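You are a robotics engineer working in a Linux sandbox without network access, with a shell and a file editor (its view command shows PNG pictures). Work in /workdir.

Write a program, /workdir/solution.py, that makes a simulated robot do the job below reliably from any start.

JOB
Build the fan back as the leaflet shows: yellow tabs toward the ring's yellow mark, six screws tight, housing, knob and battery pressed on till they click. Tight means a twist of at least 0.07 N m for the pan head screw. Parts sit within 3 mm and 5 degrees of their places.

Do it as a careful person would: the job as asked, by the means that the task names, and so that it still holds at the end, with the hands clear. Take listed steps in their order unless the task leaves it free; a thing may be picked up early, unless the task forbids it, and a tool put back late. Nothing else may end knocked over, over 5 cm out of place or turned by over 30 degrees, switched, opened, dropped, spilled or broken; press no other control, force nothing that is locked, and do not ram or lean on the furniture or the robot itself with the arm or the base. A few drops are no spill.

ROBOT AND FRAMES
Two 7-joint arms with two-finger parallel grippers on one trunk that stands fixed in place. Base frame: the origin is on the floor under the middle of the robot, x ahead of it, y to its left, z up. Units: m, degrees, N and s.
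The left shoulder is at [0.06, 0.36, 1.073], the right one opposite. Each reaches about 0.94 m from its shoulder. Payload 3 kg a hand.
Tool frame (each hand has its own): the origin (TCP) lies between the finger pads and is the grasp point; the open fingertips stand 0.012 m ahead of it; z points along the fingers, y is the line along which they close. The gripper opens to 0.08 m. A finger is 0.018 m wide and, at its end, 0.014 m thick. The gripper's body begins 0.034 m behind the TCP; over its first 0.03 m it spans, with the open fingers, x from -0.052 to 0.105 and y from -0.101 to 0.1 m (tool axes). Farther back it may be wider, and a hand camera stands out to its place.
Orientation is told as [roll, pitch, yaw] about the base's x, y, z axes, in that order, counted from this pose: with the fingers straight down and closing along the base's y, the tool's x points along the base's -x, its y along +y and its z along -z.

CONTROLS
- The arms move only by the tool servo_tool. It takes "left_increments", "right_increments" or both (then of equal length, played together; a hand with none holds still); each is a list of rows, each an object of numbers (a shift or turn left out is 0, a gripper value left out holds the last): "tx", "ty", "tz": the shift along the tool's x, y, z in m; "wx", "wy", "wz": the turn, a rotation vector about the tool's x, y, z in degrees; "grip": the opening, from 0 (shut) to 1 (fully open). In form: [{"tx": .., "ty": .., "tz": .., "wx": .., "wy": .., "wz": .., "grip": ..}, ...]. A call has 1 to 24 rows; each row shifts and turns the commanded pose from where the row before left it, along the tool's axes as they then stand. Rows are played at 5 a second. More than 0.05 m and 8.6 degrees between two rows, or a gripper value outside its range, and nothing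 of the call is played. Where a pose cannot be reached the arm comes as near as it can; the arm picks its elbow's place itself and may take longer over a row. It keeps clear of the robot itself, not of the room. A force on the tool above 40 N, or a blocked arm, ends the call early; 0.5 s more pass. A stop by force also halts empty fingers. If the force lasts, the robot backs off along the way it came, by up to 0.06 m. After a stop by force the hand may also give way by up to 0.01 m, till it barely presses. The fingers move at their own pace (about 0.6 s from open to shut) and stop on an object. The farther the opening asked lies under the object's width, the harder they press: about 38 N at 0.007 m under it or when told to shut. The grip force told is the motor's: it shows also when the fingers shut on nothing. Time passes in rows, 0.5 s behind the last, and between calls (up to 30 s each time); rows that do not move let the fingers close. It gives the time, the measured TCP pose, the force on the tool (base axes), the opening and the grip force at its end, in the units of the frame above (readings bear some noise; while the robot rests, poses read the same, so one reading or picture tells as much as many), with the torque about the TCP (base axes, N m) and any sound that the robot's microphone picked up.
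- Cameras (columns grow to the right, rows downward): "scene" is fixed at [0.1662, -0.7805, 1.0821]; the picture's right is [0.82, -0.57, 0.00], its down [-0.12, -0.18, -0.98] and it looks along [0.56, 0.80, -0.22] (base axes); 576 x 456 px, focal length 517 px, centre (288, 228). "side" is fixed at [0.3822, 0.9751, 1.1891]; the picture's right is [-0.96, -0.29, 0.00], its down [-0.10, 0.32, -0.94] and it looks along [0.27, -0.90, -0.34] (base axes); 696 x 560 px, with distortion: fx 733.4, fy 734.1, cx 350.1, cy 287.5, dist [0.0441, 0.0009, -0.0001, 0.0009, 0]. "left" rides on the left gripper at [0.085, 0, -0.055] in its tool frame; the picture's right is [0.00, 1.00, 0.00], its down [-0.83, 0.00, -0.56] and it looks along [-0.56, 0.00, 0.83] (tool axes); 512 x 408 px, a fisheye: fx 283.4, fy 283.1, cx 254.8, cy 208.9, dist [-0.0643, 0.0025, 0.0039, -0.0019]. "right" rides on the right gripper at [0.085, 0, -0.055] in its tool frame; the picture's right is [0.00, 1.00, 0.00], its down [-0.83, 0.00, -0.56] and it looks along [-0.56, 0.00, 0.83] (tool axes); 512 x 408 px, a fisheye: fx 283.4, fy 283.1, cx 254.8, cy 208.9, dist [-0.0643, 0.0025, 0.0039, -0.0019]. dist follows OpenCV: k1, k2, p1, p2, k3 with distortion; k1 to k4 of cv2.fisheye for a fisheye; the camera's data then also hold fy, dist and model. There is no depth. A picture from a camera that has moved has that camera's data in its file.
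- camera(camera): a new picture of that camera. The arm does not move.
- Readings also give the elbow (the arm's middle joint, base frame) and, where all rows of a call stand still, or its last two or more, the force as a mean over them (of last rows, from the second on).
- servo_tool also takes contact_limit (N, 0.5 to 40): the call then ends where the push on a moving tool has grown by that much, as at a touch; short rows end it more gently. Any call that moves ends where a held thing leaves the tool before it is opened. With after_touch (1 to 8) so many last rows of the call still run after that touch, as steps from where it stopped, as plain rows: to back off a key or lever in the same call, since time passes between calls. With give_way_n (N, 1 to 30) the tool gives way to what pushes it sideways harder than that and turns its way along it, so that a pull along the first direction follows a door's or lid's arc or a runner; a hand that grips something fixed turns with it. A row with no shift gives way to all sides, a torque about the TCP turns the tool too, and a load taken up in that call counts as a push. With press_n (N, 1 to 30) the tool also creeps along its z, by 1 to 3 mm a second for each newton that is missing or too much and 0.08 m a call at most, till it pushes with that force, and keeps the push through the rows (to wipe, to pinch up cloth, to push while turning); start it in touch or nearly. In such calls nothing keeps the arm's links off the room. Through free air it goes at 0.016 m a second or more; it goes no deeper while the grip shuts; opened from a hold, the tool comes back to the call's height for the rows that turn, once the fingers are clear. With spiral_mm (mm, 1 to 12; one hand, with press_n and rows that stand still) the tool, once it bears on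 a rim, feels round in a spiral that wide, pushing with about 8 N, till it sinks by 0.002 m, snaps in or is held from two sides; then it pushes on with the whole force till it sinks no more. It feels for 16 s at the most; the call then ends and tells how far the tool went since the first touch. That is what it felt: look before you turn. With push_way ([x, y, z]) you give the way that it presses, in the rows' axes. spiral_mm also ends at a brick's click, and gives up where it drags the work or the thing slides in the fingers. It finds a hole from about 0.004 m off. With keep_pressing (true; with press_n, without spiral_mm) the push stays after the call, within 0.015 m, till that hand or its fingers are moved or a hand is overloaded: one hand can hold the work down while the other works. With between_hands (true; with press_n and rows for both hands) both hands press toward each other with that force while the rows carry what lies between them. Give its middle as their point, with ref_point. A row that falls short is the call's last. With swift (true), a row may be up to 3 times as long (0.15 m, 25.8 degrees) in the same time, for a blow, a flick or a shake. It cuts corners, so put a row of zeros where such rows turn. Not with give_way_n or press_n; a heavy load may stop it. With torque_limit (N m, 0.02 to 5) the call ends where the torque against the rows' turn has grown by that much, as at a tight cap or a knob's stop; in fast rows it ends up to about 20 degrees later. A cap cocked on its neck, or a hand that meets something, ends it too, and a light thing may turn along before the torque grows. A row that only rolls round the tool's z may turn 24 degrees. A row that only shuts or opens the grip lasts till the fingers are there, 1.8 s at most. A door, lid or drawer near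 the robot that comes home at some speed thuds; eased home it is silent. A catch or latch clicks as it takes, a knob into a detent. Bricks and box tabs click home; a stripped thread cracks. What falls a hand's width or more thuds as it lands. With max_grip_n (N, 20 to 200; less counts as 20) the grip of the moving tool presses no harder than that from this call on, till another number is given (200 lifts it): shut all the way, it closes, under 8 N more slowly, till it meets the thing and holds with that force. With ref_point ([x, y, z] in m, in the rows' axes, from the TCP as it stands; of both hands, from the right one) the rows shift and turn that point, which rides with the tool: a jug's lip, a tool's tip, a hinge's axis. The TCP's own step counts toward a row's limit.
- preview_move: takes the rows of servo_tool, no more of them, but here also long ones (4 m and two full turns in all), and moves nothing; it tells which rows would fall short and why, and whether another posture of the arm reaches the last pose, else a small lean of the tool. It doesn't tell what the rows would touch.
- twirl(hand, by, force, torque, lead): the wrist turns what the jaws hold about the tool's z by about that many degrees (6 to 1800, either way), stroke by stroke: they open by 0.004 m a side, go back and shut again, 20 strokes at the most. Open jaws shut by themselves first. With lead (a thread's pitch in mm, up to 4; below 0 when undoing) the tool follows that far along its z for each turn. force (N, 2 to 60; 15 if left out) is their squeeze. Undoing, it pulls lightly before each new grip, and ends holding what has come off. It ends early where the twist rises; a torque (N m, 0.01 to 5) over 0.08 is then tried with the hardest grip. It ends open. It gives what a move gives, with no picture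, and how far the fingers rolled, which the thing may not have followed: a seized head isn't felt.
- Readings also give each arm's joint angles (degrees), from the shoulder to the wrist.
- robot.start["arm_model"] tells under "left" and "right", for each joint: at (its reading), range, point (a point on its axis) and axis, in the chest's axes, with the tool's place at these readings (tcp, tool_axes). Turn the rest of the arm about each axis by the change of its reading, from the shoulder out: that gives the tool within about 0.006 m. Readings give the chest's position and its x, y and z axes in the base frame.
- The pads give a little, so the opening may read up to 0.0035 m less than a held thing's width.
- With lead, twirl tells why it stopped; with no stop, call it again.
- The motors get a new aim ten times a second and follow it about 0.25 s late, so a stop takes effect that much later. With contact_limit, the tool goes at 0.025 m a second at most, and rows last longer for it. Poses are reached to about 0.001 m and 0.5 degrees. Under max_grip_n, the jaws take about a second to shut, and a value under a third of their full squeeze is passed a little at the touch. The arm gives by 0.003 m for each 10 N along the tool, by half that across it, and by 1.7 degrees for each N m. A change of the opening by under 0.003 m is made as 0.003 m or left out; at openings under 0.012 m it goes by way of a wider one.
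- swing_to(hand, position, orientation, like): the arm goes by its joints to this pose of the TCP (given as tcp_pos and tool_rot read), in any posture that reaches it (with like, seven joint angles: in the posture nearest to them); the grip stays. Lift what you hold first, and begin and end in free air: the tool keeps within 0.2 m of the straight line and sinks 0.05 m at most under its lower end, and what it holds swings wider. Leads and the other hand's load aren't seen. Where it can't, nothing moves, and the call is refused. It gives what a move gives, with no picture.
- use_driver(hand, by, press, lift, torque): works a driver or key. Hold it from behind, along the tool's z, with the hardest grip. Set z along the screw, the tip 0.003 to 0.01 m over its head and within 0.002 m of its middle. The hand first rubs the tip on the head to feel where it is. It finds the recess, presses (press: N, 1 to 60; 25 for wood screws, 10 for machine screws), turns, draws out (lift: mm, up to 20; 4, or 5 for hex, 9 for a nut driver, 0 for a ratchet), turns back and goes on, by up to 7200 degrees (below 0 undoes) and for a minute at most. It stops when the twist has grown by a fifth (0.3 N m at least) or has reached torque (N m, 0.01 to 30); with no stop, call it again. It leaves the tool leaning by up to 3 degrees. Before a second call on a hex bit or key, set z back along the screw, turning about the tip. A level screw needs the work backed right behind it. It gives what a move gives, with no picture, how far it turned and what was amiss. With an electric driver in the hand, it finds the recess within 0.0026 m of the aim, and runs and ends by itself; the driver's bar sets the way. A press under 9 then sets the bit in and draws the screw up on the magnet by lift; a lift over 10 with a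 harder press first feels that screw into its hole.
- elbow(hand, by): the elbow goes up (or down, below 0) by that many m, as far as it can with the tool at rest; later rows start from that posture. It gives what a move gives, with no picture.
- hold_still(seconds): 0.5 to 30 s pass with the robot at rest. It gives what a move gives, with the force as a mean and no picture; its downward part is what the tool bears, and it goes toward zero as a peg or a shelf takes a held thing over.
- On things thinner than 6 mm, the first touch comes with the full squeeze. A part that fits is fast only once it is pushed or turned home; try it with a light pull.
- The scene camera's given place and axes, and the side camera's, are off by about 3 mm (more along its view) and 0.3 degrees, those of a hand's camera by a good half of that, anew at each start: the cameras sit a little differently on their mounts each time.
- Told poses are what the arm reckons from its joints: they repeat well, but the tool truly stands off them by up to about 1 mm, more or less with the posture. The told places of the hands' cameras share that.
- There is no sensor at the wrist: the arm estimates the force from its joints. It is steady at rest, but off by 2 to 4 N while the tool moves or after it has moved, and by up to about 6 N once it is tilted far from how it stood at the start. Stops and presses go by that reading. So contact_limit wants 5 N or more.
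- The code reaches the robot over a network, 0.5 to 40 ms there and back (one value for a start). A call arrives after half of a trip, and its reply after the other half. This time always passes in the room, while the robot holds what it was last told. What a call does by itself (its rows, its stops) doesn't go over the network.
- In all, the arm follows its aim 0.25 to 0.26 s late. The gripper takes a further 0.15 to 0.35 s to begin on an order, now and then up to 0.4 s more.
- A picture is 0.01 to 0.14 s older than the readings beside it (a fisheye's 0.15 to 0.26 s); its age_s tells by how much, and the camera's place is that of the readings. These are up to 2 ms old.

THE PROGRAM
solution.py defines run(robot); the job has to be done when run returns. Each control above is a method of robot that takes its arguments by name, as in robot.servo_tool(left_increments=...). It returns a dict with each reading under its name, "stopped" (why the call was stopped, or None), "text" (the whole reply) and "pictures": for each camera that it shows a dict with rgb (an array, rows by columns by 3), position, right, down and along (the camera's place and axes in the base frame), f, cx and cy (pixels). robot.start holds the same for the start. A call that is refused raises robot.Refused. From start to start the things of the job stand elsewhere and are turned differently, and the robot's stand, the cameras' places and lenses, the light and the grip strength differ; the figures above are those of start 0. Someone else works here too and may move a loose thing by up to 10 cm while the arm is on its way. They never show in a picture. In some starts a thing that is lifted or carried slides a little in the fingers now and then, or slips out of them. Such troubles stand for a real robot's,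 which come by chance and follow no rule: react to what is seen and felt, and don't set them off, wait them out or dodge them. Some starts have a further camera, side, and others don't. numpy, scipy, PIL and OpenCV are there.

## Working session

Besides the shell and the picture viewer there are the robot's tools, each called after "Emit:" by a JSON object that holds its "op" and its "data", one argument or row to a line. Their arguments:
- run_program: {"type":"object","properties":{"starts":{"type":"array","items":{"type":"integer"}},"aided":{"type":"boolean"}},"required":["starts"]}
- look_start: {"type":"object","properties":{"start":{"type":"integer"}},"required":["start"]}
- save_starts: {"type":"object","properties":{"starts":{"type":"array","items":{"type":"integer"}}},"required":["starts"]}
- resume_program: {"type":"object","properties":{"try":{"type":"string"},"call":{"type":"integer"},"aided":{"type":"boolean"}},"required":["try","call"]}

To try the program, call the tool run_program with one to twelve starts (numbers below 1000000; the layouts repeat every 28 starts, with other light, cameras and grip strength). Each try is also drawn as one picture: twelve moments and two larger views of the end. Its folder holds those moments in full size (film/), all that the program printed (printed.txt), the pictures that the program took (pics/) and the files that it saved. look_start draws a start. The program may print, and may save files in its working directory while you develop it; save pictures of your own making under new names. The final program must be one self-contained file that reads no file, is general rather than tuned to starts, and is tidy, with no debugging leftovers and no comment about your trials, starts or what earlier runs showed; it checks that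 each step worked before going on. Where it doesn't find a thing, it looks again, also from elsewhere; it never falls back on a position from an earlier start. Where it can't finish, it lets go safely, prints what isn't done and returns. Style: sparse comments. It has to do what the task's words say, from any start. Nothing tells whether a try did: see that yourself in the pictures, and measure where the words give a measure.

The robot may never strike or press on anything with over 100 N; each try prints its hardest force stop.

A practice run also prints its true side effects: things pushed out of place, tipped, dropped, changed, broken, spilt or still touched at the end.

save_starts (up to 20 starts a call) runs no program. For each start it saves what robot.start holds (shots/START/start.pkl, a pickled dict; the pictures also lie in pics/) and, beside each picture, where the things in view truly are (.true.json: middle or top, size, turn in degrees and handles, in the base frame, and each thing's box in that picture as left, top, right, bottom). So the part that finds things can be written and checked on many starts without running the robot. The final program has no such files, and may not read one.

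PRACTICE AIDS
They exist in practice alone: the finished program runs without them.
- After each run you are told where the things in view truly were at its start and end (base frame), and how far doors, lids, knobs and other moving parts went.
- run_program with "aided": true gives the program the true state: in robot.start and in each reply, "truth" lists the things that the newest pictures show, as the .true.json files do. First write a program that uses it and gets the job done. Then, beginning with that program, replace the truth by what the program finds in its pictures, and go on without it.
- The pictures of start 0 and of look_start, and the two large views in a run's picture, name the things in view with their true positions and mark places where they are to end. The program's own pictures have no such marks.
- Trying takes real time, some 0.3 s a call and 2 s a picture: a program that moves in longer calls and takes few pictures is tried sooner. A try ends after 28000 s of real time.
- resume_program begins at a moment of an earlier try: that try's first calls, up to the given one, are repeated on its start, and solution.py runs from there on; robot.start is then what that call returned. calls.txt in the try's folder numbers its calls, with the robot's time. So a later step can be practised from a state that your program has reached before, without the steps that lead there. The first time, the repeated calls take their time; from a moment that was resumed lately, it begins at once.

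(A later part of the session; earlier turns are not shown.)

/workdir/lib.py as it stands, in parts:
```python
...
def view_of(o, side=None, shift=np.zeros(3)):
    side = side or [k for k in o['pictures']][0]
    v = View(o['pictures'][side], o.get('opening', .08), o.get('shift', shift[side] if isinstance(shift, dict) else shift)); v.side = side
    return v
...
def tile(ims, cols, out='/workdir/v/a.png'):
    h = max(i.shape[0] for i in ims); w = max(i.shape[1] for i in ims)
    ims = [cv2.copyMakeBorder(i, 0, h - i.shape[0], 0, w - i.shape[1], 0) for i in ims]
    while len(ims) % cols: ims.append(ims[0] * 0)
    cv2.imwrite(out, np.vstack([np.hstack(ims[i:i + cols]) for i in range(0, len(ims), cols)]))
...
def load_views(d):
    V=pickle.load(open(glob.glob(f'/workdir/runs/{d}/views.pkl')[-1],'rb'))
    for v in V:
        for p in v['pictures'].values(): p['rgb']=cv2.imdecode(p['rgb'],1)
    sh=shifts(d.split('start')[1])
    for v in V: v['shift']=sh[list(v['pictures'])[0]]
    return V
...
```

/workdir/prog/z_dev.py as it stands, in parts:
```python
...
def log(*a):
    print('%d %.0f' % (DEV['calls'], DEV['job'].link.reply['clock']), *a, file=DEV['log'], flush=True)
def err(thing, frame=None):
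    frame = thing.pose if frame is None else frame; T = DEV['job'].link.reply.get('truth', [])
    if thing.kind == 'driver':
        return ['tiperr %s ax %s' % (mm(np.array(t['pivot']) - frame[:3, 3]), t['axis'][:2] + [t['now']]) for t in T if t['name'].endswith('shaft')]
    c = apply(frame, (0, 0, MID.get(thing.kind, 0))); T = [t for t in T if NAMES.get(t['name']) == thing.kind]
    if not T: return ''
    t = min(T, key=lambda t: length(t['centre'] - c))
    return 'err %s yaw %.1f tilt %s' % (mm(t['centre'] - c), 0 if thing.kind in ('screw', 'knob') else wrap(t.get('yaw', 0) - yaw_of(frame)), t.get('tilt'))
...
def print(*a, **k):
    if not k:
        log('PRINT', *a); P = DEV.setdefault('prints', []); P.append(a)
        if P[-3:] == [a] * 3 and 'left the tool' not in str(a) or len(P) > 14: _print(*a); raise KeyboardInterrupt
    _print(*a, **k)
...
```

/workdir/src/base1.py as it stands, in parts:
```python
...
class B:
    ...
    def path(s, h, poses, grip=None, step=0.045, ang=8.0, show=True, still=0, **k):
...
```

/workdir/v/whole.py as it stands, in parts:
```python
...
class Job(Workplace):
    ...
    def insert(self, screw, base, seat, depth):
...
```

```bash
cd /workdir && ./lg 040_start150 1085 1260 | head -110
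```

```text
1085 see guard v95 .56 [.2 .5 0] -.6 err [-.6 .8 0] yaw .8 
1085 see guard v95 .74 [-.6 -1.2 0] 0 err [0 2 0] yaw .8 
1088 brought [0 -.3 9.9] F [0 -1 3] w 7.8 err [-.1 .2 .8] tilt 1 [0 9 -153]
1089 sunk [-.7 -.6 -2.6] F [1 1 0] w 7.8 err [1.6 .6 .3] 
1091 STEP seat_screw ((-.07 .045 .0723) None)
1091 plan standing screw [789.3 -165.2 762] right 1.1 direct [0 -9 0]
1102 see block v96 .69 [-.3 -1.1 0] 0 
1102 see screw v96 .97 [0 0 0] -.1 err [.9 1.4 0] [.83 .84 .82 .97]
1110 gripped w 7.8 z -.2 err [.6 .5 .2] tilt 5
1115 see guard v97 .58 [-2.1 -.6 0] .4 err [1.1 1.5 0] yaw .4 
1115 see guard v97 .69 [0 .3 0] 0 err [1.1 1.2 0] yaw .4 
1119 brought [0 .6 9.4] F [0 -1 2] w 7.8 err [.3 .5 .3] tilt 4 [0 -9 57]
1120 sunk [.1 0 -2.4] F [-2 -2 3] w 7.8 err [.2 1.1 .1] 
1122 STEP tighten ((-.07 -.045 .0723),)
1122 plan driver [929.7 -233.2 756] right .3 direct [0 -30 0]
1128 see stand v98 .76 [-.1 -.2 0] .2 
1133 gripped w 42.1 z .1 [.1 -.5 -.1] ax [0 0 -10144]
1143 brought [.3 .2 16] F [-2 0 -4] w 42.1 [.3 .2 -.3] ax [-.01 0 -10144] [0 -30 0]
1145 see driver v99 .77 [-6.6 -1 .2] 0 [6.9 1.4 .4] ax [-.01 0 -10144] 
1145 see guard v99 .64 [-.3 -1.1 0] .9 err [1.4 2.3 0] yaw -.5 
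1145 see guard v99 .76 [.5 0 0] 0 err [.9 2.3 0] yaw -.5 
1148 dab [.9 1.3 1.6] True
1151 dab [.2 1.4 2.1] True
1154 dab [-2.3 .6 3.6] True
1157 dab [1.9 .7 5.7] True
1160 dab [.6 1.3 1.8] True
1163 dab [-.4 -5.7 -1.7] True
1166 dab [.7 1.6 1.6] True
1169 dab [4.5 -1.6 3.5] True
1172 ! heard: click
1172 driven [6.2 1.5 -3.8] F [0 2 12] [-.23 .02 .45] w 41.9 [-5.1 .3 .5] ax [.01 -.02 -12740.5] 
1179 likeness -.08 -3.0
1179 STEP tighten ((-.07 .045 .0723),)
1183 brought [.4 -.5 15.8] F [0 -2 -4] w 42 [-5.4 .9 .9] ax [.02 0 -12740.5] [0 -30 0]
1185 see driver v102 .74 [-12.8 -.9 .5] 0 [6.7 1.4 -.4] ax [.02 0 -12740.5] 
1185 see driver v102 .74 [-12.8 -.9 .5] 0 [6.7 1.4 -.4] ax [.02 0 -12740.5] 
1185 see guard v102 .59 [2 .2 0] -2.3 err [.9 1.1 0] yaw -.2 
1185 see guard v102 .66 [.1 .8 0] 0 err [.7 .2 0] yaw -.2 
1188 dab [.3 4 -3.8] False
1191 dab [.2 -2.2 -2.5] False
1194 dab [-6.6 .1 1.5] True
1197 dab [-4.7 .7 3.3] True
1200 dab [-6.3 .3 1.4] True
1203 ! heard: click
1203 driven [-5.5 .6 -3.6] F [-3 0 11] [-.62 .05 .62] w 41.9 [5.8 1.5 .3] ax [-.05 0 -15269.4] 
1210 likeness .9 -4.0
1218 likeness .89 -2.0
1226 likeness .94 -5.0
1234 likeness .94 -4.0
1235 PRINT Stopped since the bit sticks in a screw Not done: housing knob battery 1 of the screws.
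1243 brought [-.6 -.1 67.8] F [-1 0 -3] w 42 [6.2 1.6 .2] ax [-.04 0 -15269.4] [0 -34 0]
1244 sunk [-.5 -.4 63.7] F [-2 -2 -2] w 42 [6.1 1.9 .3] ax [-.04 0 -15269.4] 
1246 sunk [2.5 1.5 63.7] F [-2 -1 -2] w 42 [5.1 1 .3] ax [-.04 0 -15288.2] 
1248 sunk [-.4 2.2 63.4] F [0 2 -2] w 42 [6 1.3 .6] ax [-.05 0 -15313.9] 
1250 sunk [2.4 -1.8 63.7] F [-2 -2 -3] w 42 [6.2 1.3 .3] ax [-.04 0 -15350] 
1252 sunk [-4 .6 52.9] F [-3 0 -3] w 42 [5.6 .9 .1] ax [-.04 0 -15365.1] 
1254 sunk [.1 -3.1 63.8] F [0 2 -3] w 42 [5.5 1.6 .2] ax [-.04 0 -15388.7] 
1256 sunk [-3.7 -.5 21.6] F [-1 2 -3] w 42 [5.3 1 .4] ax [-.04 -.01 -15388.7] 
```

```bash
cd /workdir && cat lib.py | head -60; grep -h "see driver" runs/040_*/log.txt runs/037_*/log.txt | sed -E "s/\['tiperr//; s/, / /g" | awk '{print $6,$7,$8,$9,$11,$12,$13}' | tr -d '[]' | awk '{printf "%s:%.1f,%.1f,%.1f|%.1f,%.1f  ", $1,$2,$3,$4,$5,$6} NR%6==0{print ""}'
```

```text
import glob, pickle, time, sys
_src = ''.join(open(f).read() for f in sorted(glob.glob('/workdir/prog/[a-y]_*.py')))
open('/workdir/v/whole.py', 'w').write(_src)
exec(compile(_src, '/workdir/v/whole.py', 'exec'))
def view_of(o, side=None, shift=np.zeros(3)):
    side = side or [k for k in o['pictures']][0]
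    v = View(o['pictures'][side], o.get('opening', .08), o.get('shift', shift[side] if isinstance(shift, dict) else shift)); v.side = side
    return v
NAMES = {'control housing': 'housing', 'domed wire guard': 'guard', 'electric cross screwdriver': 'driver', 'pan head screw': 'screw', 'ribbed speed knob': 'knob', 'short carry handle': 'handle', 'small battery': 'battery', 'rim ring': 'ring'}
def truths(P):
    d = {}
    for o in P:
        for t in o['truth']:
            if t['name'] in NAMES: d[(t['name'], tuple(t['centre']))] = t
    out = {}
    for t in d.values(): out.setdefault(NAMES[t['name']], []).append(t)
    return out
SURVEYS = sorted(glob.glob('/workdir/runs/0[12][09]_*/survey.pkl'))
def tile(ims, cols, out='/workdir/v/a.png'):
    h = max(i.shape[0] for i in ims); w = max(i.shape[1] for i in ims)
    ims = [cv2.copyMakeBorder(i, 0, h - i.shape[0], 0, w - i.shape[1], 0) for i in ims]
    while len(ims) % cols: ims.append(ims[0] * 0)
    cv2.imwrite(out, np.vstack([np.hstack(ims[i:i + cols]) for i in range(0, len(ims), cols)]))
def overlay(v, px, size=380, label='', pad=12):
    lo, hi = px.min(0) - pad, px.max(0) + pad; c = (lo + hi) / 2; s = size / (hi - lo).max()
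    M = np.array([[s, 0, size / 2 - s * c[0]], [0, s, size / 2 - s * c[1]]])
    im = cv2.warpAffine((255 * (v.rgb[:, :, ::-1] / 255) ** .75).astype(np.uint8), M, (size, size), flags=cv2.INTER_CUBIC)
    for p in (px - c) * s + size / 2: cv2.circle(im, (int(p[0] * 16), int(p[1] * 16)), 10, (0, 0, 255), -1, cv2.LINE_AA, 4)
    cv2.putText(im, label, (3, 14), 0, .45, (255, 0, 255), 1)
    return im
NOTES = []
def note(*a): NOTES.append(a)

exec(''.join(open('/workdir/prog/z_dev.py').read().split('def restore')[1].split('def note')[0].join(['def restore',''])))
def load_views(d):
    V=pickle.load(open(glob.glob(f'/workdir/runs/{d}/views.pkl')[-1],'rb'))
    for v in V:
        for p in v['pictures'].values(): p['rgb']=cv2.imdecode(p['rgb'],1)
    sh=shifts(d.split('start')[1])
    for v in V: v['shift']=sh[list(v['pictures'])[0]]
    return V
@lru_cache
def shifts(n):
    for f in sorted(glob.glob(f'/workdir/runs/*_start{n}/log.txt')):
        if open(f).read(4000).count('find ring'):
            V=pickle.load(open(f.replace('log.txt','views.pkl'),'rb'))[:4]
            for v in V:
                for p in v['pictures'].values(): p['rgb']=cv2.imdecode(p['rgb'],1)
            return {list(v['pictures'])[0]:lens_shift(view_of({**v,'shift':np.zeros(3)})) for v in V}
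def load_states(d): return pickle.load(open(sorted(glob.glob(f'/workdir/runs/{d}/states.pkl'))[-1],'rb'))
def job_of(s):
    import types
    J=Job(types.SimpleNamespace(start=s['start'])); restore(J,s); return J
0.80:-3.0,-0.8,0.0|2.0,-1.9  0.81:-2.8,-0.6,0.0|2.7,-1.5  0.84:-3.0,-0.8,0.1|3.3,-1.2  0.80:-3.6,-0.2,0.1|3.0,-1.8  0.78:-4.3,0.7,0.1|3.5,-1.6  0.81:-2.1,0.5,0.1|2.4,-1.2  
0.82:-2.4,-0.5,0.0|3.1,0.9  0.79:-2.2,-0.5,0.0|3.8,0.2  0.77:-1.5,-0.5,0.0|1.6,0.8  0.82:-4.0,-0.7,0.0|3.1,1.4  0.80:-4.4,-1.2,0.1|3.5,2.7  0.77:-6.3,-2.6,0.1|4.0,2.3  
0.81:-0.6,-0.4,0.0|1.0,1.7  0.78:-5.3,-0.5,0.1|3.9,1.2  0.75:-6.5,-1.6,0.3|4.4,1.6  0.78:-4.5,-0.9,0.2|2.4,1.0  0.79:-3.9,-1.1,0.2|1.8,1.1  0.74:-5.7,-1.9,0.2|2.0,1.2  
0.80:-3.7,0.5,0.1|3.8,0.1  0.78:-4.1,0.6,0.1|2.8,0.1  0.79:-4.0,0.3,0.0|2.2,-0.0  0.79:-4.4,0.1,0.1|4.1,-0.7  0.79:-5.6,-0.6,0.1|4.8,0.2  0.78:-5.1,-1.0,0.1|3.8,1.1  
0.79:-5.5,-0.5,0.1|7.4,0.8  0.76:-5.1,-1.8,0.1|4.7,1.7  0.74:-5.4,-1.2,0.1|6.2,1.2  0.79:-8.0,-0.2,0.2|8.2,-0.0  0.77:-6.6,-1.0,0.2|6.9,1.4  0.74:-12.8,-0.9,0.5|6.7,1.4  
0.74:-12.8,-0.9,0.5|6.7,1.4  0.83:-0.2,-0.8,0.0|1.0,0.3  0.81:-3.6,-0.2,0.1|2.4,-1.0  0.84:1.2,0.4,0.0|-0.7,-0.2  0.82:-0.5,-0.6,-0.0|0.8,-0.1  0.82:-2.4,-0.1,0.0|1.7,-0.2  
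0.82:-2.4,-0.2,0.0|1.7,-0.1  0.83:-1.1,-0.3,-0.0|-0.2,-1.2  0.81:-4.1,-0.3,0.0|1.1,-1.0  0.83:-4.7,-0.1,0.1|0.4,-1.3  0.80:-5.2,0.7,0.1|0.8,-1.2  0.76:-4.4,0.6,0.2|1.5,0.1  
0.78:-4.9,0.8,0.2|2.1,-1.3  0.79:-3.0,0.2,0.1|3.2,2.1  0.77:-2.7,-0.4,0.0|3.4,1.6  0.74:-4.0,-0.3,0.0|4.2,2.3  0.80:-4.2,-0.6,0.0|4.2,1.3  0.82:-1.0,-0.5,0.0|2.4,2.2  
0.78:-3.8,-2.3,0.0|3.2,2.1  0.82:-1.0,0.6,-0.0|-0.7,-2.2  0.81:-3.8,-0.0,0.0|1.2,-1.3  0.86:-3.9,0.4,0.0|-0.0,-1.3  0.83:-3.1,0.5,0.0|0.0,-1.5  0.79:-3.2,-0.5,0.2|2.9,-0.9  
0.81:-4.3,0.1,0.2|3.9,-1.9  0.80:-0.5,-0.4,0.0|2.3,0.1  0.81:-3.0,-0.8,0.0|3.2,0.5  0.84:-1.5,-0.9,0.0|0.1,0.5  0.79:-3.9,-1.6,0.1|3.0,0.8  0.84:-2.4,0.7,0.0|1.1,-0.3  
0.82:-3.3,-0.4,0.0|0.7,-0.1  0.82:-2.6,-0.5,0.0|0.7,0.5  0.80:-3.4,0.1,0.0|0.3,-0.3  0.79:-3.0,-0.3,0.1|2.2,-0.4  0.82:-1.0,-0.5,0.0|0.1,-0.2  0.81:-0.7,0.2,0.0|0.6,0.0  
0.81:-1.5,-0.2,0.0|-0.3,0.6  0.80:-2.6,0.4,0.1|0.6,0.5  0.82:-3.1,0.4,0.1|1.0,0.1  0.81:-2.4,-0.8,0.0|3.6,0.7  0.80:-2.5,0.0,0.0|2.4,-0.3  0.83:-2.9,0.4,0.1|3.1,0.1  
0.77:-6.6,-0.3,0.2|5.7,0.5  0.74:-4.6,1.0,0.3|4.6,-0.2  0.75:-4.1,-0.5,0.3|3.2,0.9  0.84:-3.3,0.4,0.0|2.0,0.4  0.79:-1.8,-1.3,-0.0|-0.1,0.9  0.84:-3.8,-1.4,0.0|1.5,0.5  
0.82:-3.3,-1.2,0.0|0.2,0.1  0.81:-2.5,-0.2,0.1|2.0,0.4  0.82:-0.4,-0.7,0.1|0.5,1.0  0.69:4.7,-0.3,0.1|-4.1,0.8  0.72:1.6,0.8,0.0|-0.7,-0.9  0.65:3.8,-1.2,0.1|-3.4,1.6  
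0.74:2.9,-0.8,0.1|-2.6,1.2  0.70:7.9,-0.3,0.4|-8.0,-0.1  0.67:3.7,0.0,0.1|-3.6,-0.1  0.74:-5.2,0.1,0.1|4.4,0.1  0.77:-7.3,-0.4,0.2|5.8,1.5  0.80:-7.3,-0.5,0.2|5.0,0.7  
0.77:-8.2,-0.2,0.2|4.8,1.1  0.82:-3.8,-0.7,0.1|3.8,0.7  0.81:-3.8,-0.7,0.1|3.2,0.4  0.78:-3.6,-0.7,0.1|5.0,1.1  0.78:-4.0,-0.9,0.1|4.5,1.5  0.81:-3.2,-1.7,0.1|3.3,2.5  
0.78:-5.3,-1.5,0.1|3.9,1.8  0.78:-2.0,-0.9,0.1|2.1,0.5  
```

```bash
cd /workdir && cat prog/b_view.py prog/b_wsight.py
```

```text
LENS = pose((0.085, 0, -0.055), turn((0, -34.22, 0)) @ turn((0, 0, 90)))


class View:
    """A picture from a hand's fisheye camera."""

    def __init__(self, picture, opening, lens_shift):
        self.rgb = np.ascontiguousarray(picture['rgb']).astype(np.float32)
        self.axes = Rotation.from_matrix(np.array([picture[k] for k in ('right', 'down', 'along')]).T).as_matrix()
        self.tool, self.opening = pose(picture['position'], self.axes) @ inverse(LENS), opening
        self.eye = apply(self.tool, LENS[:3, 3] + lens_shift)
        self.focal = np.array([picture['f'], picture['fy']])
        self.centre = np.array([picture['cx'], picture['cy']]) - 0.5
        self.bend = np.array([*picture['dist'][3::-1], 1.0])
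        self.log = np.log(cv2.GaussianBlur(self.rgb, (0, 0), 0.7) + 14)
        self.daylight = np.median(self.log[-8:, 200:312])

    def pixel(self, points):
        seen = (points - self.eye) @ self.axes
        radius = np.hypot(seen[..., 0], seen[..., 1]) + 1e-12
        angle = np.minimum(np.arctan2(radius, seen[..., 2]), 1.5)
        return seen[..., :2] * (angle * np.polyval(self.bend, angle ** 2) / radius)[..., None] * self.focal + self.centre

    def ray(self, pixels):
        offset = (pixels - self.centre) / self.focal
        angle = radius = length(offset) + 1e-12
        for _ in range(8):
            angle = radius / np.polyval(self.bend, np.minimum(angle, 1.5) ** 2)
        return np.concatenate([offset * (np.sin(angle) / radius)[..., None], np.cos(angle)[..., None]], -1) @ self.axes.T

    def point(self, pixels, height):
        ray = self.ray(pixels)
        return self.eye + ray * ((height - self.eye[2]) / ray[..., 2])[..., None]

    def frames(self, pixels, border=3):
        inside = np.all((pixels >= border) & (pixels < np.array(self.rgb.shape[1::-1]) - border), -1)
        return inside & (length((pixels - self.centre) / self.focal) < 0.95)

    @cached_property
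    def open_pixels(self):
        """1 where the picture shows the room, 0 where it shows the hand itself or nothing."""
        pixels = np.dstack(np.meshgrid(*map(np.arange, self.rgb.shape[1::-1])))
        mask = self.frames(pixels).astype(np.uint8)
        mask[(self.ray(pixels) @ self.tool[:3, :3]) @ (0.36, 0, 0.93) < 0] = 0
        for solid in finger_solids(self.opening):
            cv2.fillConvexPoly(mask, cv2.convexHull(self.pixel(apply(self.tool, solid.points)).astype(np.int32)), 0)
        return cv2.erode(mask, np.ones((7, 7), np.uint8)).astype(np.float32)

    @cached_property
    def colours(self):
        red, blue = self.log[..., 0] - self.log[..., 1], self.log[..., 2] - self.log[..., 1]
        light = self.log.mean(2) - self.daylight
        tests = {'blue': (blue > 0.19) & (red < -0.15), 'mat': red < -0.36, 'orange': red > 0.33,
                 'yellow': blue < -0.66, 'wood': (blue < -0.2) & (red > 0), 'pale': light > -0.12, 'grey': red < 9}
        label = np.argmax(list(tests.values()), 0)
        return {name: (label == i) * self.open_pixels for i, name in enumerate(tests)}

    def sample(self, image, points):
        return cv2.remap(image, self.pixel(points).astype(np.float32), None, cv2.INTER_LINEAR)


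def edge_points(view, ends, inside, spacing):
    """Points along edges, with their normals in the picture, which point towards `inside`."""
    span = np.cumsum(np.append(0, np.minimum(length(np.diff(view.pixel(ends), axis=1))[:, 0], 500) + 1e-9))
    at = np.arange(spacing / 2, span[-1], spacing)
    index = np.searchsorted(span, at) - 1
    along = ends[index, 1] - ends[index, 0]
    points = ends[index, 0] + along * ((at - span[index]) / np.diff(span)[index])[:, None]
    pixels = view.pixel(points)
    normals = (view.pixel(points + along * 0.01) - pixels)[:, ::-1] * (1, -1)
    inward = np.sum(normals * (view.pixel(points + (inside - points) * 0.01) - pixels), 1)
    return points, normals * (np.sign(inward) / length(normals))[:, None]


def visible_outline(view, solids, frame, others, spacing=3.0):
    """Points, normals and tones of the part of an outline that the view should show."""
    eye = apply(inverse(frame), view.eye)
    pieces = []
    for number, solid in enumerate(solids):
        if solid.tone is not None:
            points, normals = edge_points(view, apply(frame, solid.outline(eye)), apply(frame, solid.points.mean(0)), spacing)
            pieces.append(np.hstack([points, normals, np.tile([*solid.tone, number], (len(points), 1))]))
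    found = np.vstack(pieces)
    found = found[view.frames(view.pixel(found[:, :3]), 4)]
    column, row = view.pixel(found[:, :3]).astype(int).T
    found = found[view.open_pixels[row, column] > 0]
    for group, place in [(solids, frame)] + [(other.solids, other.pose) for other in others]:
        points, eye = apply(inverse(place), found[:, :3]), apply(inverse(place), view.eye)
        hidden = np.zeros(len(found), bool)
        for number, solid in enumerate(group):
            if solid.opaque:
                hidden |= solid.hides(points, eye, 0.0002) & (found[:, 8] != number) if place is frame \
                    else solid.hides(points, eye, -0.001)
        found = found[~hidden]
    return found[:, :3], found[:, 3:5], found[:, 5:8]


def edge_strength(view, points, normals, tones, reach, step):
    """From 0 to 1, how much of an edge there is at each step along each normal."""
    offsets = np.arange(-reach, reach + 1) * step
    line = view.pixel(points)[:, None] + normals[:, None] * offsets[:, None]
    colour = sum(cv2.remap(view.rgb, (line + side * normals[:, None, ::-1] * (1, -1)).astype(np.float32), None,
                           cv2.INTER_LINEAR, borderMode=cv2.BORDER_REPLICATE) for side in (-1, 0, 1)) / 3
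    level = ndimage.gaussian_filter1d(colour, 2.5 / step, 1) + 14
    rise = ndimage.gaussian_filter1d(colour, 0.7 / step, 1, order=1) / step / level
    grey = rise.mean(2)
    either = np.sqrt(grey ** 2 + 3 * np.sum((rise - grey[..., None]) ** 2, 2))
    signed = np.maximum(np.einsum('ijk,ik->ij', rise, tones), 0)
    strength = np.where(tones.any(1)[:, None], signed, either) * level.mean(2)
    return strength / (ndimage.maximum_filter1d(strength, int(5 / step) | 1, 1) + 0.04 * level.mean(2))


def align(outline, frame, views, motions, pivot=(0, 0, 0)):
    """Moves a frame by up to each of the motions (shift, turn) until its outline lies on edges."""
    motions = np.array(motions, float)
    count = {1: 41, 2: 25, 3: 15}.get(len(motions), 9)
    trials = np.array(list(product(np.linspace(-1, 1, count), repeat=len(motions))), np.float32)
    for _ in range(4):
        centre, score, total = apply(frame, pivot), np.zeros(len(trials)), 0
        for view in views:
            points, normals, tones = outline(view, frame)
            if len(points) < 6:
                continue
            points, normals, tones = (a[::len(a) // 400 + 1] for a in (points, normals, tones))
            moves = motions[:, None, :3] + np.cross(np.radians(motions[:, None, 3:]), points - centre)
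            rates = np.sum((view.pixel(points + moves * 0.01) - view.pixel(points)) * normals, 2) * 100
            widest = np.abs(rates).sum(0).max()
            step = np.clip(widest / 30, 0.12, 1.0)
            reach = int((widest + 6) / step)
            strength = edge_strength(view, points, normals, tones, reach, step)
            blur = np.median(length(rates.T)) / count / step
            strength = ndimage.gaussian_filter1d(strength, max(0.6 * blur, 0.01), 1)
            score += strength[np.arange(len(points)), np.rint(trials @ rates / step).astype(int) + reach].sum(1)
            total += len(points)
        if not total:
            return frame, 0.0
        move = trials[np.argmax(score / total - 0.002 * length(trials) ** 2)] @ motions
        frame = shifted(swivelled(frame, centre, move[3:]), move[:3])
        motions = motions / 3.3
    return frame, score.max() / total


def sliding(shift, yaw=0):
    return [(shift, 0, 0, 0, 0, 0), (0, shift, 0, 0, 0, 0)] + [(0, 0, 0, 0, 0, yaw)] * bool(yaw)


def fit(solids, frame, views, motions, others=(), pivot=(0, 0, 0), radius=np.inf):
    """Aligns the part of a thing's outline that lies within the radius of its pivot."""
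    def outline(view, trial):
        found = visible_outline(view, solids, trial, others, 3.0 if np.isinf(radius) else 1.0)
        return [column[length(found[0] - apply(trial, pivot)) < radius] for column in found]
    return align(outline, frame, views, motions, pivot)


PAD_EDGES = np.array([[(9.9, 40.5, 8.8), (9.9, 48.5, 8.8)], [(9.9, 49.2, 7.9), (9.9, 49.2, -5.1)],
                      [(9.9, 47.3, -6.9), (9.9, 40.0, -14.6)], [(9.9, 38.5, -15.3), (9.9, 33.5, -15.3)]]) / 1000


def lens_shift(view):
    """How far a camera sits from its told place, from where it shows the pads of the open fingers."""
    def pads(_, tool):
        found = [edge_points(view, apply(tool, PAD_EDGES * (1, side, 1)), apply(tool, (0.009, 0.041 * side, -0.003)), 1.5)
                 for side in (1, -1)]
        points, normals = map(np.vstack, zip(*found))
        return points, normals, np.tile(DARK, (len(points), 1))
    axes = view.tool[:3, :3]
    motions = [(*axes @ shift, 0, 0, 0) for shift in [(0, .007, 0), (.004, 0, .0055), (-.008, 0, .006)]]
    return (view.tool - align(pads, view.tool, [view], motions)[0])[:3, 3] @ axes


def plane_points(centre, half, cell, height):
    x, y = (centre[i] + np.arange(-int(half[i] / cell), int(half[i] / cell) + 1) * cell for i in (0, 1))
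    return np.stack(np.meshgrid(x, y, [height]), -1)[:, :, 0].astype(np.float32)


def shadow(view, corners, points):
    """The polygon that a solid covers in a horizontal grid, in sixteenths of a cell."""
    drop = np.maximum(view.eye[2] - corners[:, 2], 0.01)
    cast = view.eye + (corners - view.eye) * ((view.eye[2] - points[0, 0, 2]) / drop)[:, None]
    cell = points[0, 1, 0] - points[0, 0, 0]
    return cv2.convexHull(np.rint((cast - points[0, 0])[:, :2] / cell * 16).astype(np.int32))


def unhidden(view, points, others):
    """1 at the points of a horizontal grid that none of the others hides."""
    clear = np.ones(points.shape[:2], np.uint8)
    for thing in others:
        frame = thing.pose
        for solid in thing.solids:
            corners = apply(frame, solid.points)
            if corners[:, 2].max() > points[0, 0, 2] - 0.002:
                corners[:, 2] = np.maximum(corners[:, 2], points[0, 0, 2] - 0.003)
                cv2.fillConvexPoly(clear, shadow(view, corners, points), 0, shift=4)
    return clear


def votes(views, points, colour, others):
    """For each point, how many views show that colour, the mat, and anything at all."""
    return sum(view.sample(np.dstack([view.colours[colour], view.colours['mat'], view.open_pixels]), points)
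               * unhidden(view, points, others)[..., None] for view in views)


def off_mat(views, points, others):
    """Where the views show neither the mat nor one of the others, specks aside."""
    _, mat, seen = np.moveaxis(votes(views, points, 'mat', others), 2, 0)
    return ndimage.binary_opening(mat < 0.4 * seen, np.ones((5, 5)))


def backdrop(points, foreign, behind):
    """Wedges that cover what stands at the back of the mat, such as the leaflet."""
    wedges = []
    for line, taken in zip(points[::3], foreign[::3] & (points[::3, :, 0] > behind)):
        if taken.any():
            x, y, _ = line[taken.argmax()]
            wedges.append(Solid([(x + back, y + side, BENCH + up) for side in (-0.02, 0.02)
                                 for back, up in ((-0.005, 0), (0.17, 0.27), (0.2, 0.27), (0.2, 0))]))
    return wedges


# The colours of each kind's cross-sections, by their height in mm.
CUES = {
    'block': [(12, 'blue')], 'full stand': [(62, 'wood'), (135, 'orange'), (160, 'yellow'), (212, 'orange')],
    'ring': [(20, 'grey'), (27.4, 'yellow')],
    'guard': [(66, 'yellow'), (66, 'grey')], 'housing': [(14, 'grey')], 'battery': [(16, 'grey'), (38, 'grey')],
    'handle': [(1.5, 'grey'), (39, 'grey')], 'knob': [(10, 'orange')],
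}


def likely_poses(kind, views, centre, half, floor, others, count=4):
    """The best matches of a kind's cross-sections with the colours seen."""
    cell, yaws = 0.003, np.arange(0, 360, 10 if kind != 'knob' else 360)
    radius = radius_of(SHAPES[kind]) + 0.012
    scores = 0
    for height, colour in CUES[kind]:
        points = plane_points(centre, half, cell, floor + height / 1000)
        seen = votes(views, points, colour, others)
        seen = seen[..., 0] / (seen @ np.float32([0.7, 1.7, 0.3]) + 0.1)
        patch = plane_points((0, 0), (radius, radius), cell, height / 1000)
        inside = np.any([solid.distance(patch) < 0 for solid in SHAPES[kind]
                         if solid.tone and (solid.tone == YELLOW) == (colour == 'yellow')], 0)
        border = ndimage.binary_dilation(inside, iterations=3) & ~inside
        pattern = (inside / inside.sum() - border / border.sum()).astype(np.float32)
        middle = (len(pattern) // 2,) * 2
        scores += np.array([cv2.filter2D(seen, -1, cv2.warpAffine(
            pattern, cv2.getRotationMatrix2D(middle, -float(yaw), 1), pattern.shape)) for yaw in yaws])
    scores /= len(CUES[kind])
    for _ in range(count):
        k, row, column = np.unravel_index(scores.argmax(), scores.shape)
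        yield flat([*points[row, column, :2], floor], yaws[k]), scores[k, row, column]
        scores[np.abs(wrap(yaws - yaws[k])) < 45, max(row - 6, 0):row + 7, max(column - 6, 0):column + 7] = -1


def best_views(views, point, count=4):
    seeing = [view for view in views if view.sample(view.open_pixels, point[None, None])[0, 0] > 0.5]
    return sorted(seeing, key=lambda view: length(view.eye - point))[:count]


def find(kind, views, centre, half, floor, others):
    """The pose of a thing of that kind in the region, or None."""
    solids, results = SHAPES[kind], []
    for frame, match in likely_poses(kind, views, centre, half, floor, others):
        if match > 0.2:
            for shift in (max(0.01, radius_of(solids) / 10), 0.006):
                frame, score = fit(solids, frame, best_views(views, frame[:3, 3]), sliding(shift, 7), others)
            results.append((score + 0.3 * match, score, match, frame))
    if results:
        _, score, match, frame = max(results, key=lambda result: result[0])
        note('find', kind, [np.round(r[1:3], 2).tolist() for r in results])
        if score > 0.42:
            return frame
    return None


def label_is_reversed(view, battery):
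    """The battery's large lettering belongs on its +y half."""
    top = view.sample(view.log.mean(2), apply(battery, plane_points((0, 0), (0.021, 0.015), 0.0003, 0.044)))
    ink = np.abs(top - np.median(top, 0)).mean(1)
    return ink[len(ink) // 2:].sum() < ink[:len(ink) // 2].sum()


# A screw's frame has its origin at the tip. `foot` is the point under its head on what bears it.

def lying_screw(foot, heading=0.0):
    return flat(foot + UP * 0.0041, heading) @ pose(axes=turn((0, -79.1, 0))) @ pose((0, 0, -0.012))


def standing_screw(foot):
    return pose(foot - UP * 0.008)


def inverted_screw(foot):
    return pose(foot + UP * 0.018, turn((180, 0, 0)))


def metal_map(view, points, support, others):
    """How grey each point looks against what it lies on (the mat if support is None), and where that shows."""
    cell = points[0, 1, 0] - points[0, 0, 0]
    clear = unhidden(view, points, others)
    if support is not None:
        clear &= unhidden(view, points, [Thing(support.kind, support.pose, [s for s in support.solids[1:] if s.tone != DARK])])
        corners = apply(support.pose, support.solids[0].points)
        top = shadow(view, corners[corners[:, 2] > top_of(support) - 0.005], points)
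        clear &= cv2.fillConvexPoly(np.zeros_like(clear), top, 1, shift=4)
    clear = cv2.erode(clear, np.ones((int(0.0024 / cell) + 2 | 1,) * 2, np.uint8)) > 0
    clear &= view.sample(view.open_pixels, points) > 0.99
    rgb = view.sample(view.rgb, points) + 3
    if support is not None and support.kind == 'guard' and clear.any():
        pale = ndimage.grey_opening(rgb.min(2) - np.ptp(rgb, axis=2), int(0.0012 / cell) | 1)
        usual = max(np.percentile(pale[clear], 75), 0.12 * np.exp(view.daylight))
        return np.clip(pale / usual - 1, 0, 0.85) * clear, clear
    colour = 'mat' if support is None else 'blue' if support.kind == 'block' else 'wood'
    ground = clear & (view.sample(view.colours[colour], points) > 0.9)
    if ground.sum() < 50:
        return np.zeros(clear.shape, np.float32), ground
    tint = rgb / rgb.sum(2, keepdims=True)
    usual = np.median(tint[ground], 0)
    return np.clip((tint - usual) @ (1 / 3 - usual) / np.sum((1 / 3 - usual) ** 2), 0, 0.85) * clear, clear


def top_of(support):
    return BENCH if support is None else support.place[2] + support.solids[0].points[:, 2].max()


def screw_spots(views, centre, half, support, others):
    """Places where the views show a speck of metal, the clearest first."""
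    points = plane_points(centre, half, 0.001, top_of(support) + 0.003)
    metal, weight = 0, 1e-6
    for view in views:
        grey, clear = metal_map(view, points, support, others)
        worth = clear * (view.eye[2] - BENCH) ** 2 / length(points - view.eye) ** 5 / 20
        metal, weight = metal + cv2.GaussianBlur(grey, (0, 0), 1.5) * worth, weight + worth
    metal = metal / (weight + 0.05)
    labels, _ = ndimage.label(metal > 0.33)
    spots = []
    for number, area in enumerate(ndimage.find_objects(labels), 1):
        amount = metal[area] * (labels[area] == number)
        if amount.sum() > 12 and max(amount.shape) < 42:
            spots.append((amount.sum(), np.tensordot(amount, points[area], 2) / amount.sum()))
    note('spots', [int(s[0]) for s in spots])
    return [spot for _, spot in sorted(spots, key=lambda item: -item[0])]


def fit_screw(view, spot, support, others, likely='lying screw'):
    """The pose of a screw near the spot, and how well it matches."""
    floor = top_of(support)
    points = plane_points(spot, (0.03, 0.03), 0.0003, floor + 0.003)
    metal, clear = metal_map(view, points, support, others)
    clear &= ~ndimage.maximum_filter(ndimage.minimum_filter(metal > 0.35, 40), 70)
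    nearby = cv2.GaussianBlur(metal * clear, (0, 0), 9) * np.exp(-(length(points - spot) / 0.025) ** 2)
    if nearby.max() < 0.12:
        return None, 0.0
    middle = np.append(points.reshape(-1, 3)[nearby.argmax(), :2], floor)
    clear &= length(points - middle) < 0.018

    def placed(x, build):
        return build(middle + (x[0] / 1000, x[1] / 1000, 0), *np.multiply(x[2:], 10))

    def mismatch(x, build=lying_screw):
        drawn = np.zeros(metal.shape, np.uint8)
        for solid in SHAPES['screw']:
            corners = np.maximum(apply(placed(x, build), solid.points), (-np.inf, -np.inf, floor))
            cv2.fillConvexPoly(drawn, shadow(view, corners, points), 255, cv2.LINE_AA, 4)
        drawn = cv2.GaussianBlur(drawn.astype(np.float32), (0, 0), 1.5)
        if not drawn[clear].any():
            return 0.0
        return -np.corrcoef(drawn[clear], metal[clear])[0, 1] * (drawn[clear].sum() / drawn.sum()) ** 0.3

    x, y, heading = min(([np.cos(h * np.pi / 18), np.sin(h * np.pi / 18), h] for h in np.arange(0, 36, 1.5)), key=mismatch)
    starts = [([x, y, heading], lying_screw, 0), ([x * 4, y * 4, heading + 18], lying_screw, 0), ([0, 0], inverted_screw, 0)]
    if support is not None and support.kind == 'block':
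        offsets = (apply(support.pose, np.array(BLOCK_HOLES) / 1000) - middle)[:, :2] * 1000
        starts += [(offset, standing_screw, 0.04) for offset in offsets if length(offset) < 14]
    results = []
    for start, build, bonus in starts:
        result = minimize(mismatch, start, (build,), 'Nelder-Mead', options={
            'initial_simplex': np.vstack([start, start + np.eye(len(start))]), 'xatol': 0.03, 'fatol': 1e-3})
        if build is not standing_screw or length(result.x - start) < 6:
            results.append((placed(start if build is standing_screw else result.x, build), bonus - result.fun))
    note('screw fit', [round(r[1], 2) for r in results])
    return max(results, key=lambda result: result[1] + 0.03 * (attitude('screw', result[0]) == likely))
```

```bash
cd /workdir && cat > pv.py <<'E'
# pv.py RUN view,view,... [cols] [scale]: whole pictures
from lib import *
V=load_views(sys.argv[1]); ims=[]
s=float(sys.argv[4]) if len(sys.argv)>4 else 1
for k in map(int,sys.argv[2].split(',')):
    v=view_of(V[k]); im=(255*(v.rgb[:,:,::-1]/255)**.75).astype(np.uint8).copy()
    im=cv2.resize(im,None,fx=s,fy=s,interpolation=cv2.INTER_AREA)
    cv2.putText(im,str(k),(3,14),0,.5,(255,0,255),1); ims.append(im)
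tile(ims,int(sys.argv[3]) if len(sys.argv)>3 else 2)
E
export OMP_NUM_THREADS=1 OPENBLAS_NUM_THREADS=1; python3 pv.py 040_start150 102,103,104,105,106,110 3 .9; sed -n '1203,1220p' runs/040_start150/calls.txt | cut -c1-200; python3 - <<'E'
import sys; sys.path.insert(0,'/workdir')
from lib import *
V=load_views('040_start150')
for k in range(102,111):
    print(k,[(t['name'][:8],t['centre'],t.get('yaw'),t.get('tilt')) for t in V[k]['truth'] if t['name'] in('domed wire guard','short carry handle')])
E
```

```text
1203 1630.9 s servo_tool
1204 1632.0 s servo_tool
1205 1632.7 s servo_tool
1206 1633.4 s servo_tool
1207 1633.4 s camera
1208 1635.5 s servo_tool
1209 1636.2 s servo_tool
1210 1636.3 s camera
1211 1638.5 s servo_tool
1212 1639.2 s servo_tool
1213 1640.0 s servo_tool
1214 1640.7 s servo_tool
1215 1640.7 s camera
1216 1642.8 s servo_tool
1217 1643.5 s servo_tool
1218 1643.5 s camera
1219 1646.4 s servo_tool
1220 1647.1 s servo_tool
102 [('domed wi', [0.806, 0.099, 0.822], 40.0, 0), ('short ca', [0.744, 0.047, 0.878], 40.0, 0)]
103 [('domed wi', [0.806, 0.099, 0.822], 39.0, 0), ('short ca', [0.743, 0.048, 0.878], 40.0, 0)]
104 [('domed wi', [0.806, 0.099, 0.822], 39.0, 0), ('short ca', [0.743, 0.048, 0.878], 40.0, 0)]
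105 [('domed wi', [0.806, 0.099, 0.822], 39.0, 0), ('short ca', [0.743, 0.048, 0.878], 39.0, 0)]
106 [('domed wi', [0.806, 0.099, 0.822], 39.0, 0), ('short ca', [0.743, 0.048, 0.878], 39.0, 0)]
107 [('domed wi', [0.806, 0.099, 0.822], 39.0, 0), ('short ca', [0.743, 0.048, 0.878], 39.0, 0)]
108 [('domed wi', [0.806, 0.099, 0.822], 39.0, 0), ('short ca', [0.743, 0.048, 0.878], 39.0, 0)]
109 [('domed wi', [0.806, 0.099, 0.822], 39.0, 0), ('short ca', [0.743, 0.048, 0.878], 39.0, 0)]
110 [('domed wi', [0.806, 0.099, 0.822], 39.0, 0), ('short ca', [0.743, 0.048, 0.878], 39.0, 0)]
```

View /workdir/v/a.png

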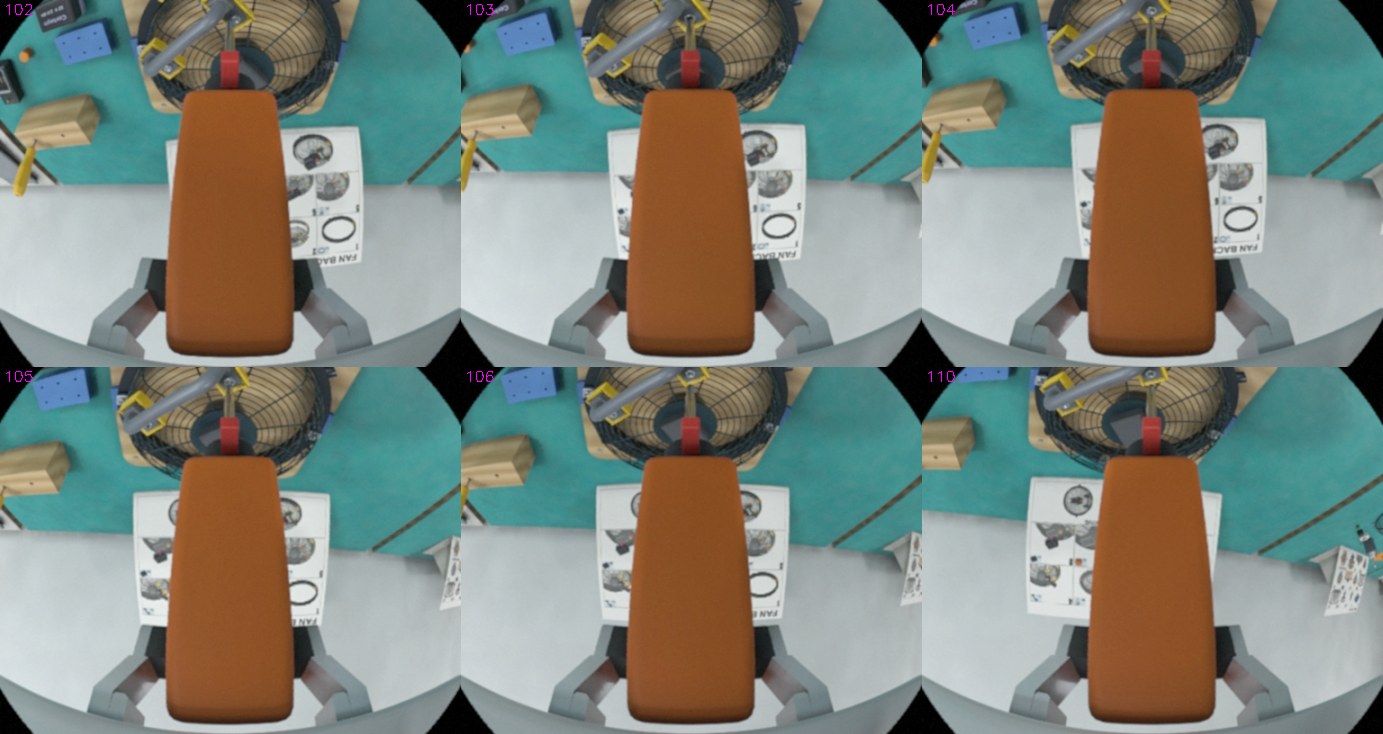

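```bash
cd /workdir && export OMP_NUM_THREADS=1 OPENBLAS_NUM_THREADS=1; cat t23.py; python3 t23.py 2>&1 | tail -70 | cut -c1-170
```

```text
import re,glob,sys
for f in sorted(glob.glob('runs/0[23]*/log.txt')):
    L=open(f).read().split('\n'); g=None; n=sum('gripped' in l for l in L); out=[]
    for i,l in enumerate(L):
        if ' plan ' in l: p=l
        if 'gripped' in l: g=l
        if '!' in l and 'left the tool' in l:
            out.append('%s %s +%dcalls +%ds'%(l.split()[0],re.search(r'plan (.*?\])',p).group(1),int(l.split()[0])-int(g.split()[0]),int(l.split()[1])-int(g.split()[1])))
    if n>3: print(f.split('/')[1],n,'grips',out)
022_start14 15 grips ['407 lying screw [406.3, -185.4, 751.8] +2calls +8s', '522 lying screw [396.1, -169.0, 751.8] +1calls +1s']
022_start2 12 grips []
026_start14 9 grips []
026_start2 24 grips []
027_start2 13 grips []
031_start2 5 grips []
032_start11 27 grips []
032_start13 25 grips []
032_start14 21 grips ['61 lying screw [391.2, -181.0, 751.8] +2calls +3s', '134 lying screw [594.9, -128.5, 751.8] +3calls +5s']
032_start2 24 grips []
032_start21 18 grips []
032_start3 15 grips ['124 lying screw [715.3, -325.6, 751.8] +2calls +5s']
033_start12 17 grips []
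033_start16 14 grips []
033_start19 32 grips []
033_start21 31 grips []
033_start3 17 grips []
033_start4 19 grips ['259 lying screw [717.2, -289.0, 751.8] +3calls +4s']
033_start6 37 grips ['119 lying screw [581.7, -253.9, 751.8] +2calls +3s', '211 lying screw [589.5, -254.0, 751.8] +3calls +4s', '524 standing screw [689.6, -136.6, 762.0
033_start9 13 grips ['215 lying screw [596.4, -215.4, 751.8] +4calls +5s', '279 lying screw [616.4, -250.4, 751.8] +3calls +6s', '323 lying screw [639.1, -217.3, 751.8] +
035_start19 27 grips []
035_start4 24 grips ['259 lying screw [637.9, -140.9, 751.8] +11calls +17s']
035_start92 4 grips ['178 lying screw [307.3, -355.8, 751.8] +14calls +19s']
036_start103 37 grips ['319 lying screw [769.6, -184.7, 751.8] +8calls +14s', '381 lying screw [725.4, -420.2, 751.8] +2calls +4s', '507 lying screw [578.3, -273.2, 751.8
036_start9 19 grips ['224 lying screw [801.5, -199.6, 751.8] +2calls +2s']
036_start91 32 grips []
036_start92 4 grips ['126 lying screw [305.7, -412.3, 751.8] +3calls +5s']
037_start112 21 grips []
037_start113 28 grips []
037_start117 23 grips []
037_start120 27 grips []
037_start127 17 grips ['169 lying screw [524.7, -213.1, 751.8] +4calls +6s', '475 lying screw [502.3, -221.3, 751.8] +11calls +14s', '733 standing screw [560.1, -35.1, 76
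037_start129 26 grips ['352 lying screw [735.6, -141.6, 751.8] +6calls +10s']
037_start130 15 grips ['374 lying screw [837.9, -168.6, 751.8] +7calls +11s', '654 standing screw [640.7, -235.9, 762.0] +6calls +8s']
037_start135 25 grips []
038_start14 7 grips []
038_start2 6 grips []
038_start24 5 grips []
038_start26 7 grips []
039_start10 4 grips []
039_start17 14 grips []
039_start22 16 grips []
039_start25 14 grips []
```

```bash
cd /workdir && for s in 144 154 161; do echo == $s; grep -v "  find \|  spots" runs/040_start$s/log.txt | grep -n "PRINT" | cut -c1-120; done; echo; ./lg 040_start154 | tail -22; grep "find housing" runs/040_start154/log.txt | tail -4
```

```text
== 144
20:139 187 PRINT stand_screw_ahead: stopped (right hand): the held thing left the tool; the commanded pose is now the me
54:328 442 PRINT stand_screw_ahead: the grasp on the screw failed
134:656 903 PRINT seat_screw: stopped in row 9 (left hand): the held thing left the tool; the commanded pose is now the 
140:739 1010 PRINT seat_screw: not to be seen: a screw
145:818 1117 PRINT seat_screw: not to be seen: a screw
151:898 1224 PRINT seat_screw: not to be seen: a screw
== 154
76:312 403 PRINT stand_screw_ahead: the screw is not where it should be
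178:708 947 PRINT seat_screw: stopped (right hand): the held thing left the tool; the commanded pose is now the measured
335:1143 1498 PRINT mount: stopped (right hand): the held thing left the tool; the commanded pose is now the measured on
338:1220 1590 PRINT mount: not to be seen: housing
341:1295 1676 PRINT mount: not to be seen: housing
345:1370 1764 PRINT mount: not to be seen: housing
== 161
9:84 112 PRINT stand_screw_ahead: stopped in row 1 (right hand): the force on the tool passed its limit at 40 N (the rea
99:474 665 PRINT stand_screw_ahead: the grasp on the screw failed
104:520 748 PRINT stand_screw_ahead: the screw is not where it should be
260:1060 1586 PRINT seat_screw: no grasp suits the screw
272:1174 1768 PRINT seat_screw: no grasp suits the screw
284:1291 1962 PRINT seat_screw: no grasp suits the screw

1120 brought [.2 -.4 68.2] F [3 0 -4] w 42 [-3.9 .5 -1.2] ax [.03 0 -15096.6] [0 -30 0]
1122 sunk [.5 -.3 1.1] F [3 1 -3] w 42 [-3.2 .4 -1.1] ax [.03 0 -15183.3] 
1124 STEP turn_fan (0,)
1124 STEP mount ('housing',)
1124 plan housing [577.3 -352.9 750] right .8 direct [0 0 3]
1126 swung off [7 0 -7 0 1 0 -1] .6
1130 see housing v102 .73 [-.5 .4 0] 0 err [-.9 .5 -.5] yaw -.4 
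1136 gripped w 64.4 z -.2 err [-.8 -.1 .7] yaw -.5 
1143 ! heard: thud / stopped (right hand): the held thing left the tool
1143 swung off [-6 -4 -1 4 0 0 29] 75.7
1143 PRINT mount: stopped (right hand): the held thing left the tool
1170 swung off [8 0 -8 0 0 0 0] .2
1171 swung off [12 0 -12 0 0 0 0] .8
1220 PRINT mount: not to be seen: housing
1245 swung off [8 0 -8 0 0 0 0] .7
1246 swung off [12 0 -12 0 0 0 0] .5
1295 PRINT mount: not to be seen: housing
1300 swung off [8 0 -8 0 1 0 -1] .6
1320 swung off [8 0 -8 0 0 0 0] .9
1321 swung off [12 0 -12 0 -1 0 0] .6
1370 PRINT mount: not to be seen: housing
1370 END cpu 123
1259 1633   find housing [[0.39, 0.65], [0.4, 0.65], [0.38, 0.56], [0.39, 0.56]]
1295 1676   find housing [[0.39, 0.66], [0.41, 0.66], [0.39, 0.55], [0.39, 0.55]]
1334 1717   find housing [[0.4, 0.65], [0.39, 0.65], [0.39, 0.57], [0.38, 0.57]]
1370 1764   find housing [[0.41, 0.66], [0.41, 0.66], [0.36, 0.56], [0.41, 0.56]]
```

```bash
cd /workdir && export OMP_NUM_THREADS=1 OPENBLAS_NUM_THREADS=1; cat > t36.py <<'E'
import re,glob,sys,collections
G=collections.Counter(); S=collections.defaultdict(list); T=collections.Counter()
for f in sorted(glob.glob('runs/0[2-9]*/log.txt')):
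    L=open(f).read().split('\n'); g=None; out=[]; gs=collections.Counter()
    for i,l in enumerate(L):
        if ' plan ' in l: p=re.search(r'plan (.*?) \[',l).group(1)
        if 'gripped' in l: g=l; gs[p]+=1
        if '!' in l and 'left the tool' in l:
            out.append(p); S[p].append('%s:%s+%ds w%s'%(f.split('/')[1].replace('_start','/'),l.split()[0],int(l.split()[1])-int(g.split()[1]),g.split()[4]))
    G+=gs
    if out: T+=gs
for k in G: print(k,G[k],T[k],len(S[k]),S[k] if k!='lying screw' else '')
E
python3 t36.py; grep -h -A8 "plan housing" runs/0[34]*/log.txt | grep -o "gripped w [0-9]*" | sort | uniq -c; cat t30.py; ls runs/040_start154
```

```text
lying screw 571 226 27 
inverted screw 9 2 0 []
guard 113 32 1 ['040/146:645+2s w35.9']
standing screw 209 74 6 ['033/6:524+2s w7.8', '036/103:1268+3s w7.6', '037/127:733+8s w7.7', '037/130:654+8s w8.0', '040/144:656+20s w7.9', '040/154:708+9s w7.8']
driver 99 26 0 []
handle 44 11 0 []
housing 25 11 3 ['040/152:1085+75s w64.4', '040/154:1143+10s w64.4', '040/156:1453+3s w55.6']
knob 22 10 1 ['033/6:1242+3s w22.8']
battery 21 8 1 ['040/146:1388+3s w51.0']
      9 gripped w 55
      1 gripped w 56
      1 gripped w 57
     14 gripped w 64
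      1 gripped w 7
from lib import *
ims=[]
for d,p in (('037_start127',(.561,.208,.846)),('037_start130',(.601,-.022,.846))):
    V=load_views(d); p=np.array(p); out=[]
    for i,o in enumerate(V):
        T=[t for t in o['truth'] if t['name']=='pan head screw' and length(np.array(t['centre'])-p)<.004]
        if T:
            v=view_of(o); px=v.pixel(p)
            if v.frames(px,20): out.append((length(v.eye-p),i,v,T[0]))
    out.sort(key=lambda x:x[0]); seen=[]
    print(d,out[0][3])
    for dist,i,v,t in out:
        if all(length(v.eye-e)>.03 for e in seen) and len(seen)<4:
            seen.append(v.eye); ims.append(overlay(v,v.pixel(p[None]+[[0,0,.02]]),320,'v%d %.2f'%(i,dist),55))
tile(ims,4)
calls.txt
film.png
log.txt
printed.txt
solution.py
states.pkl
views.pkl
```

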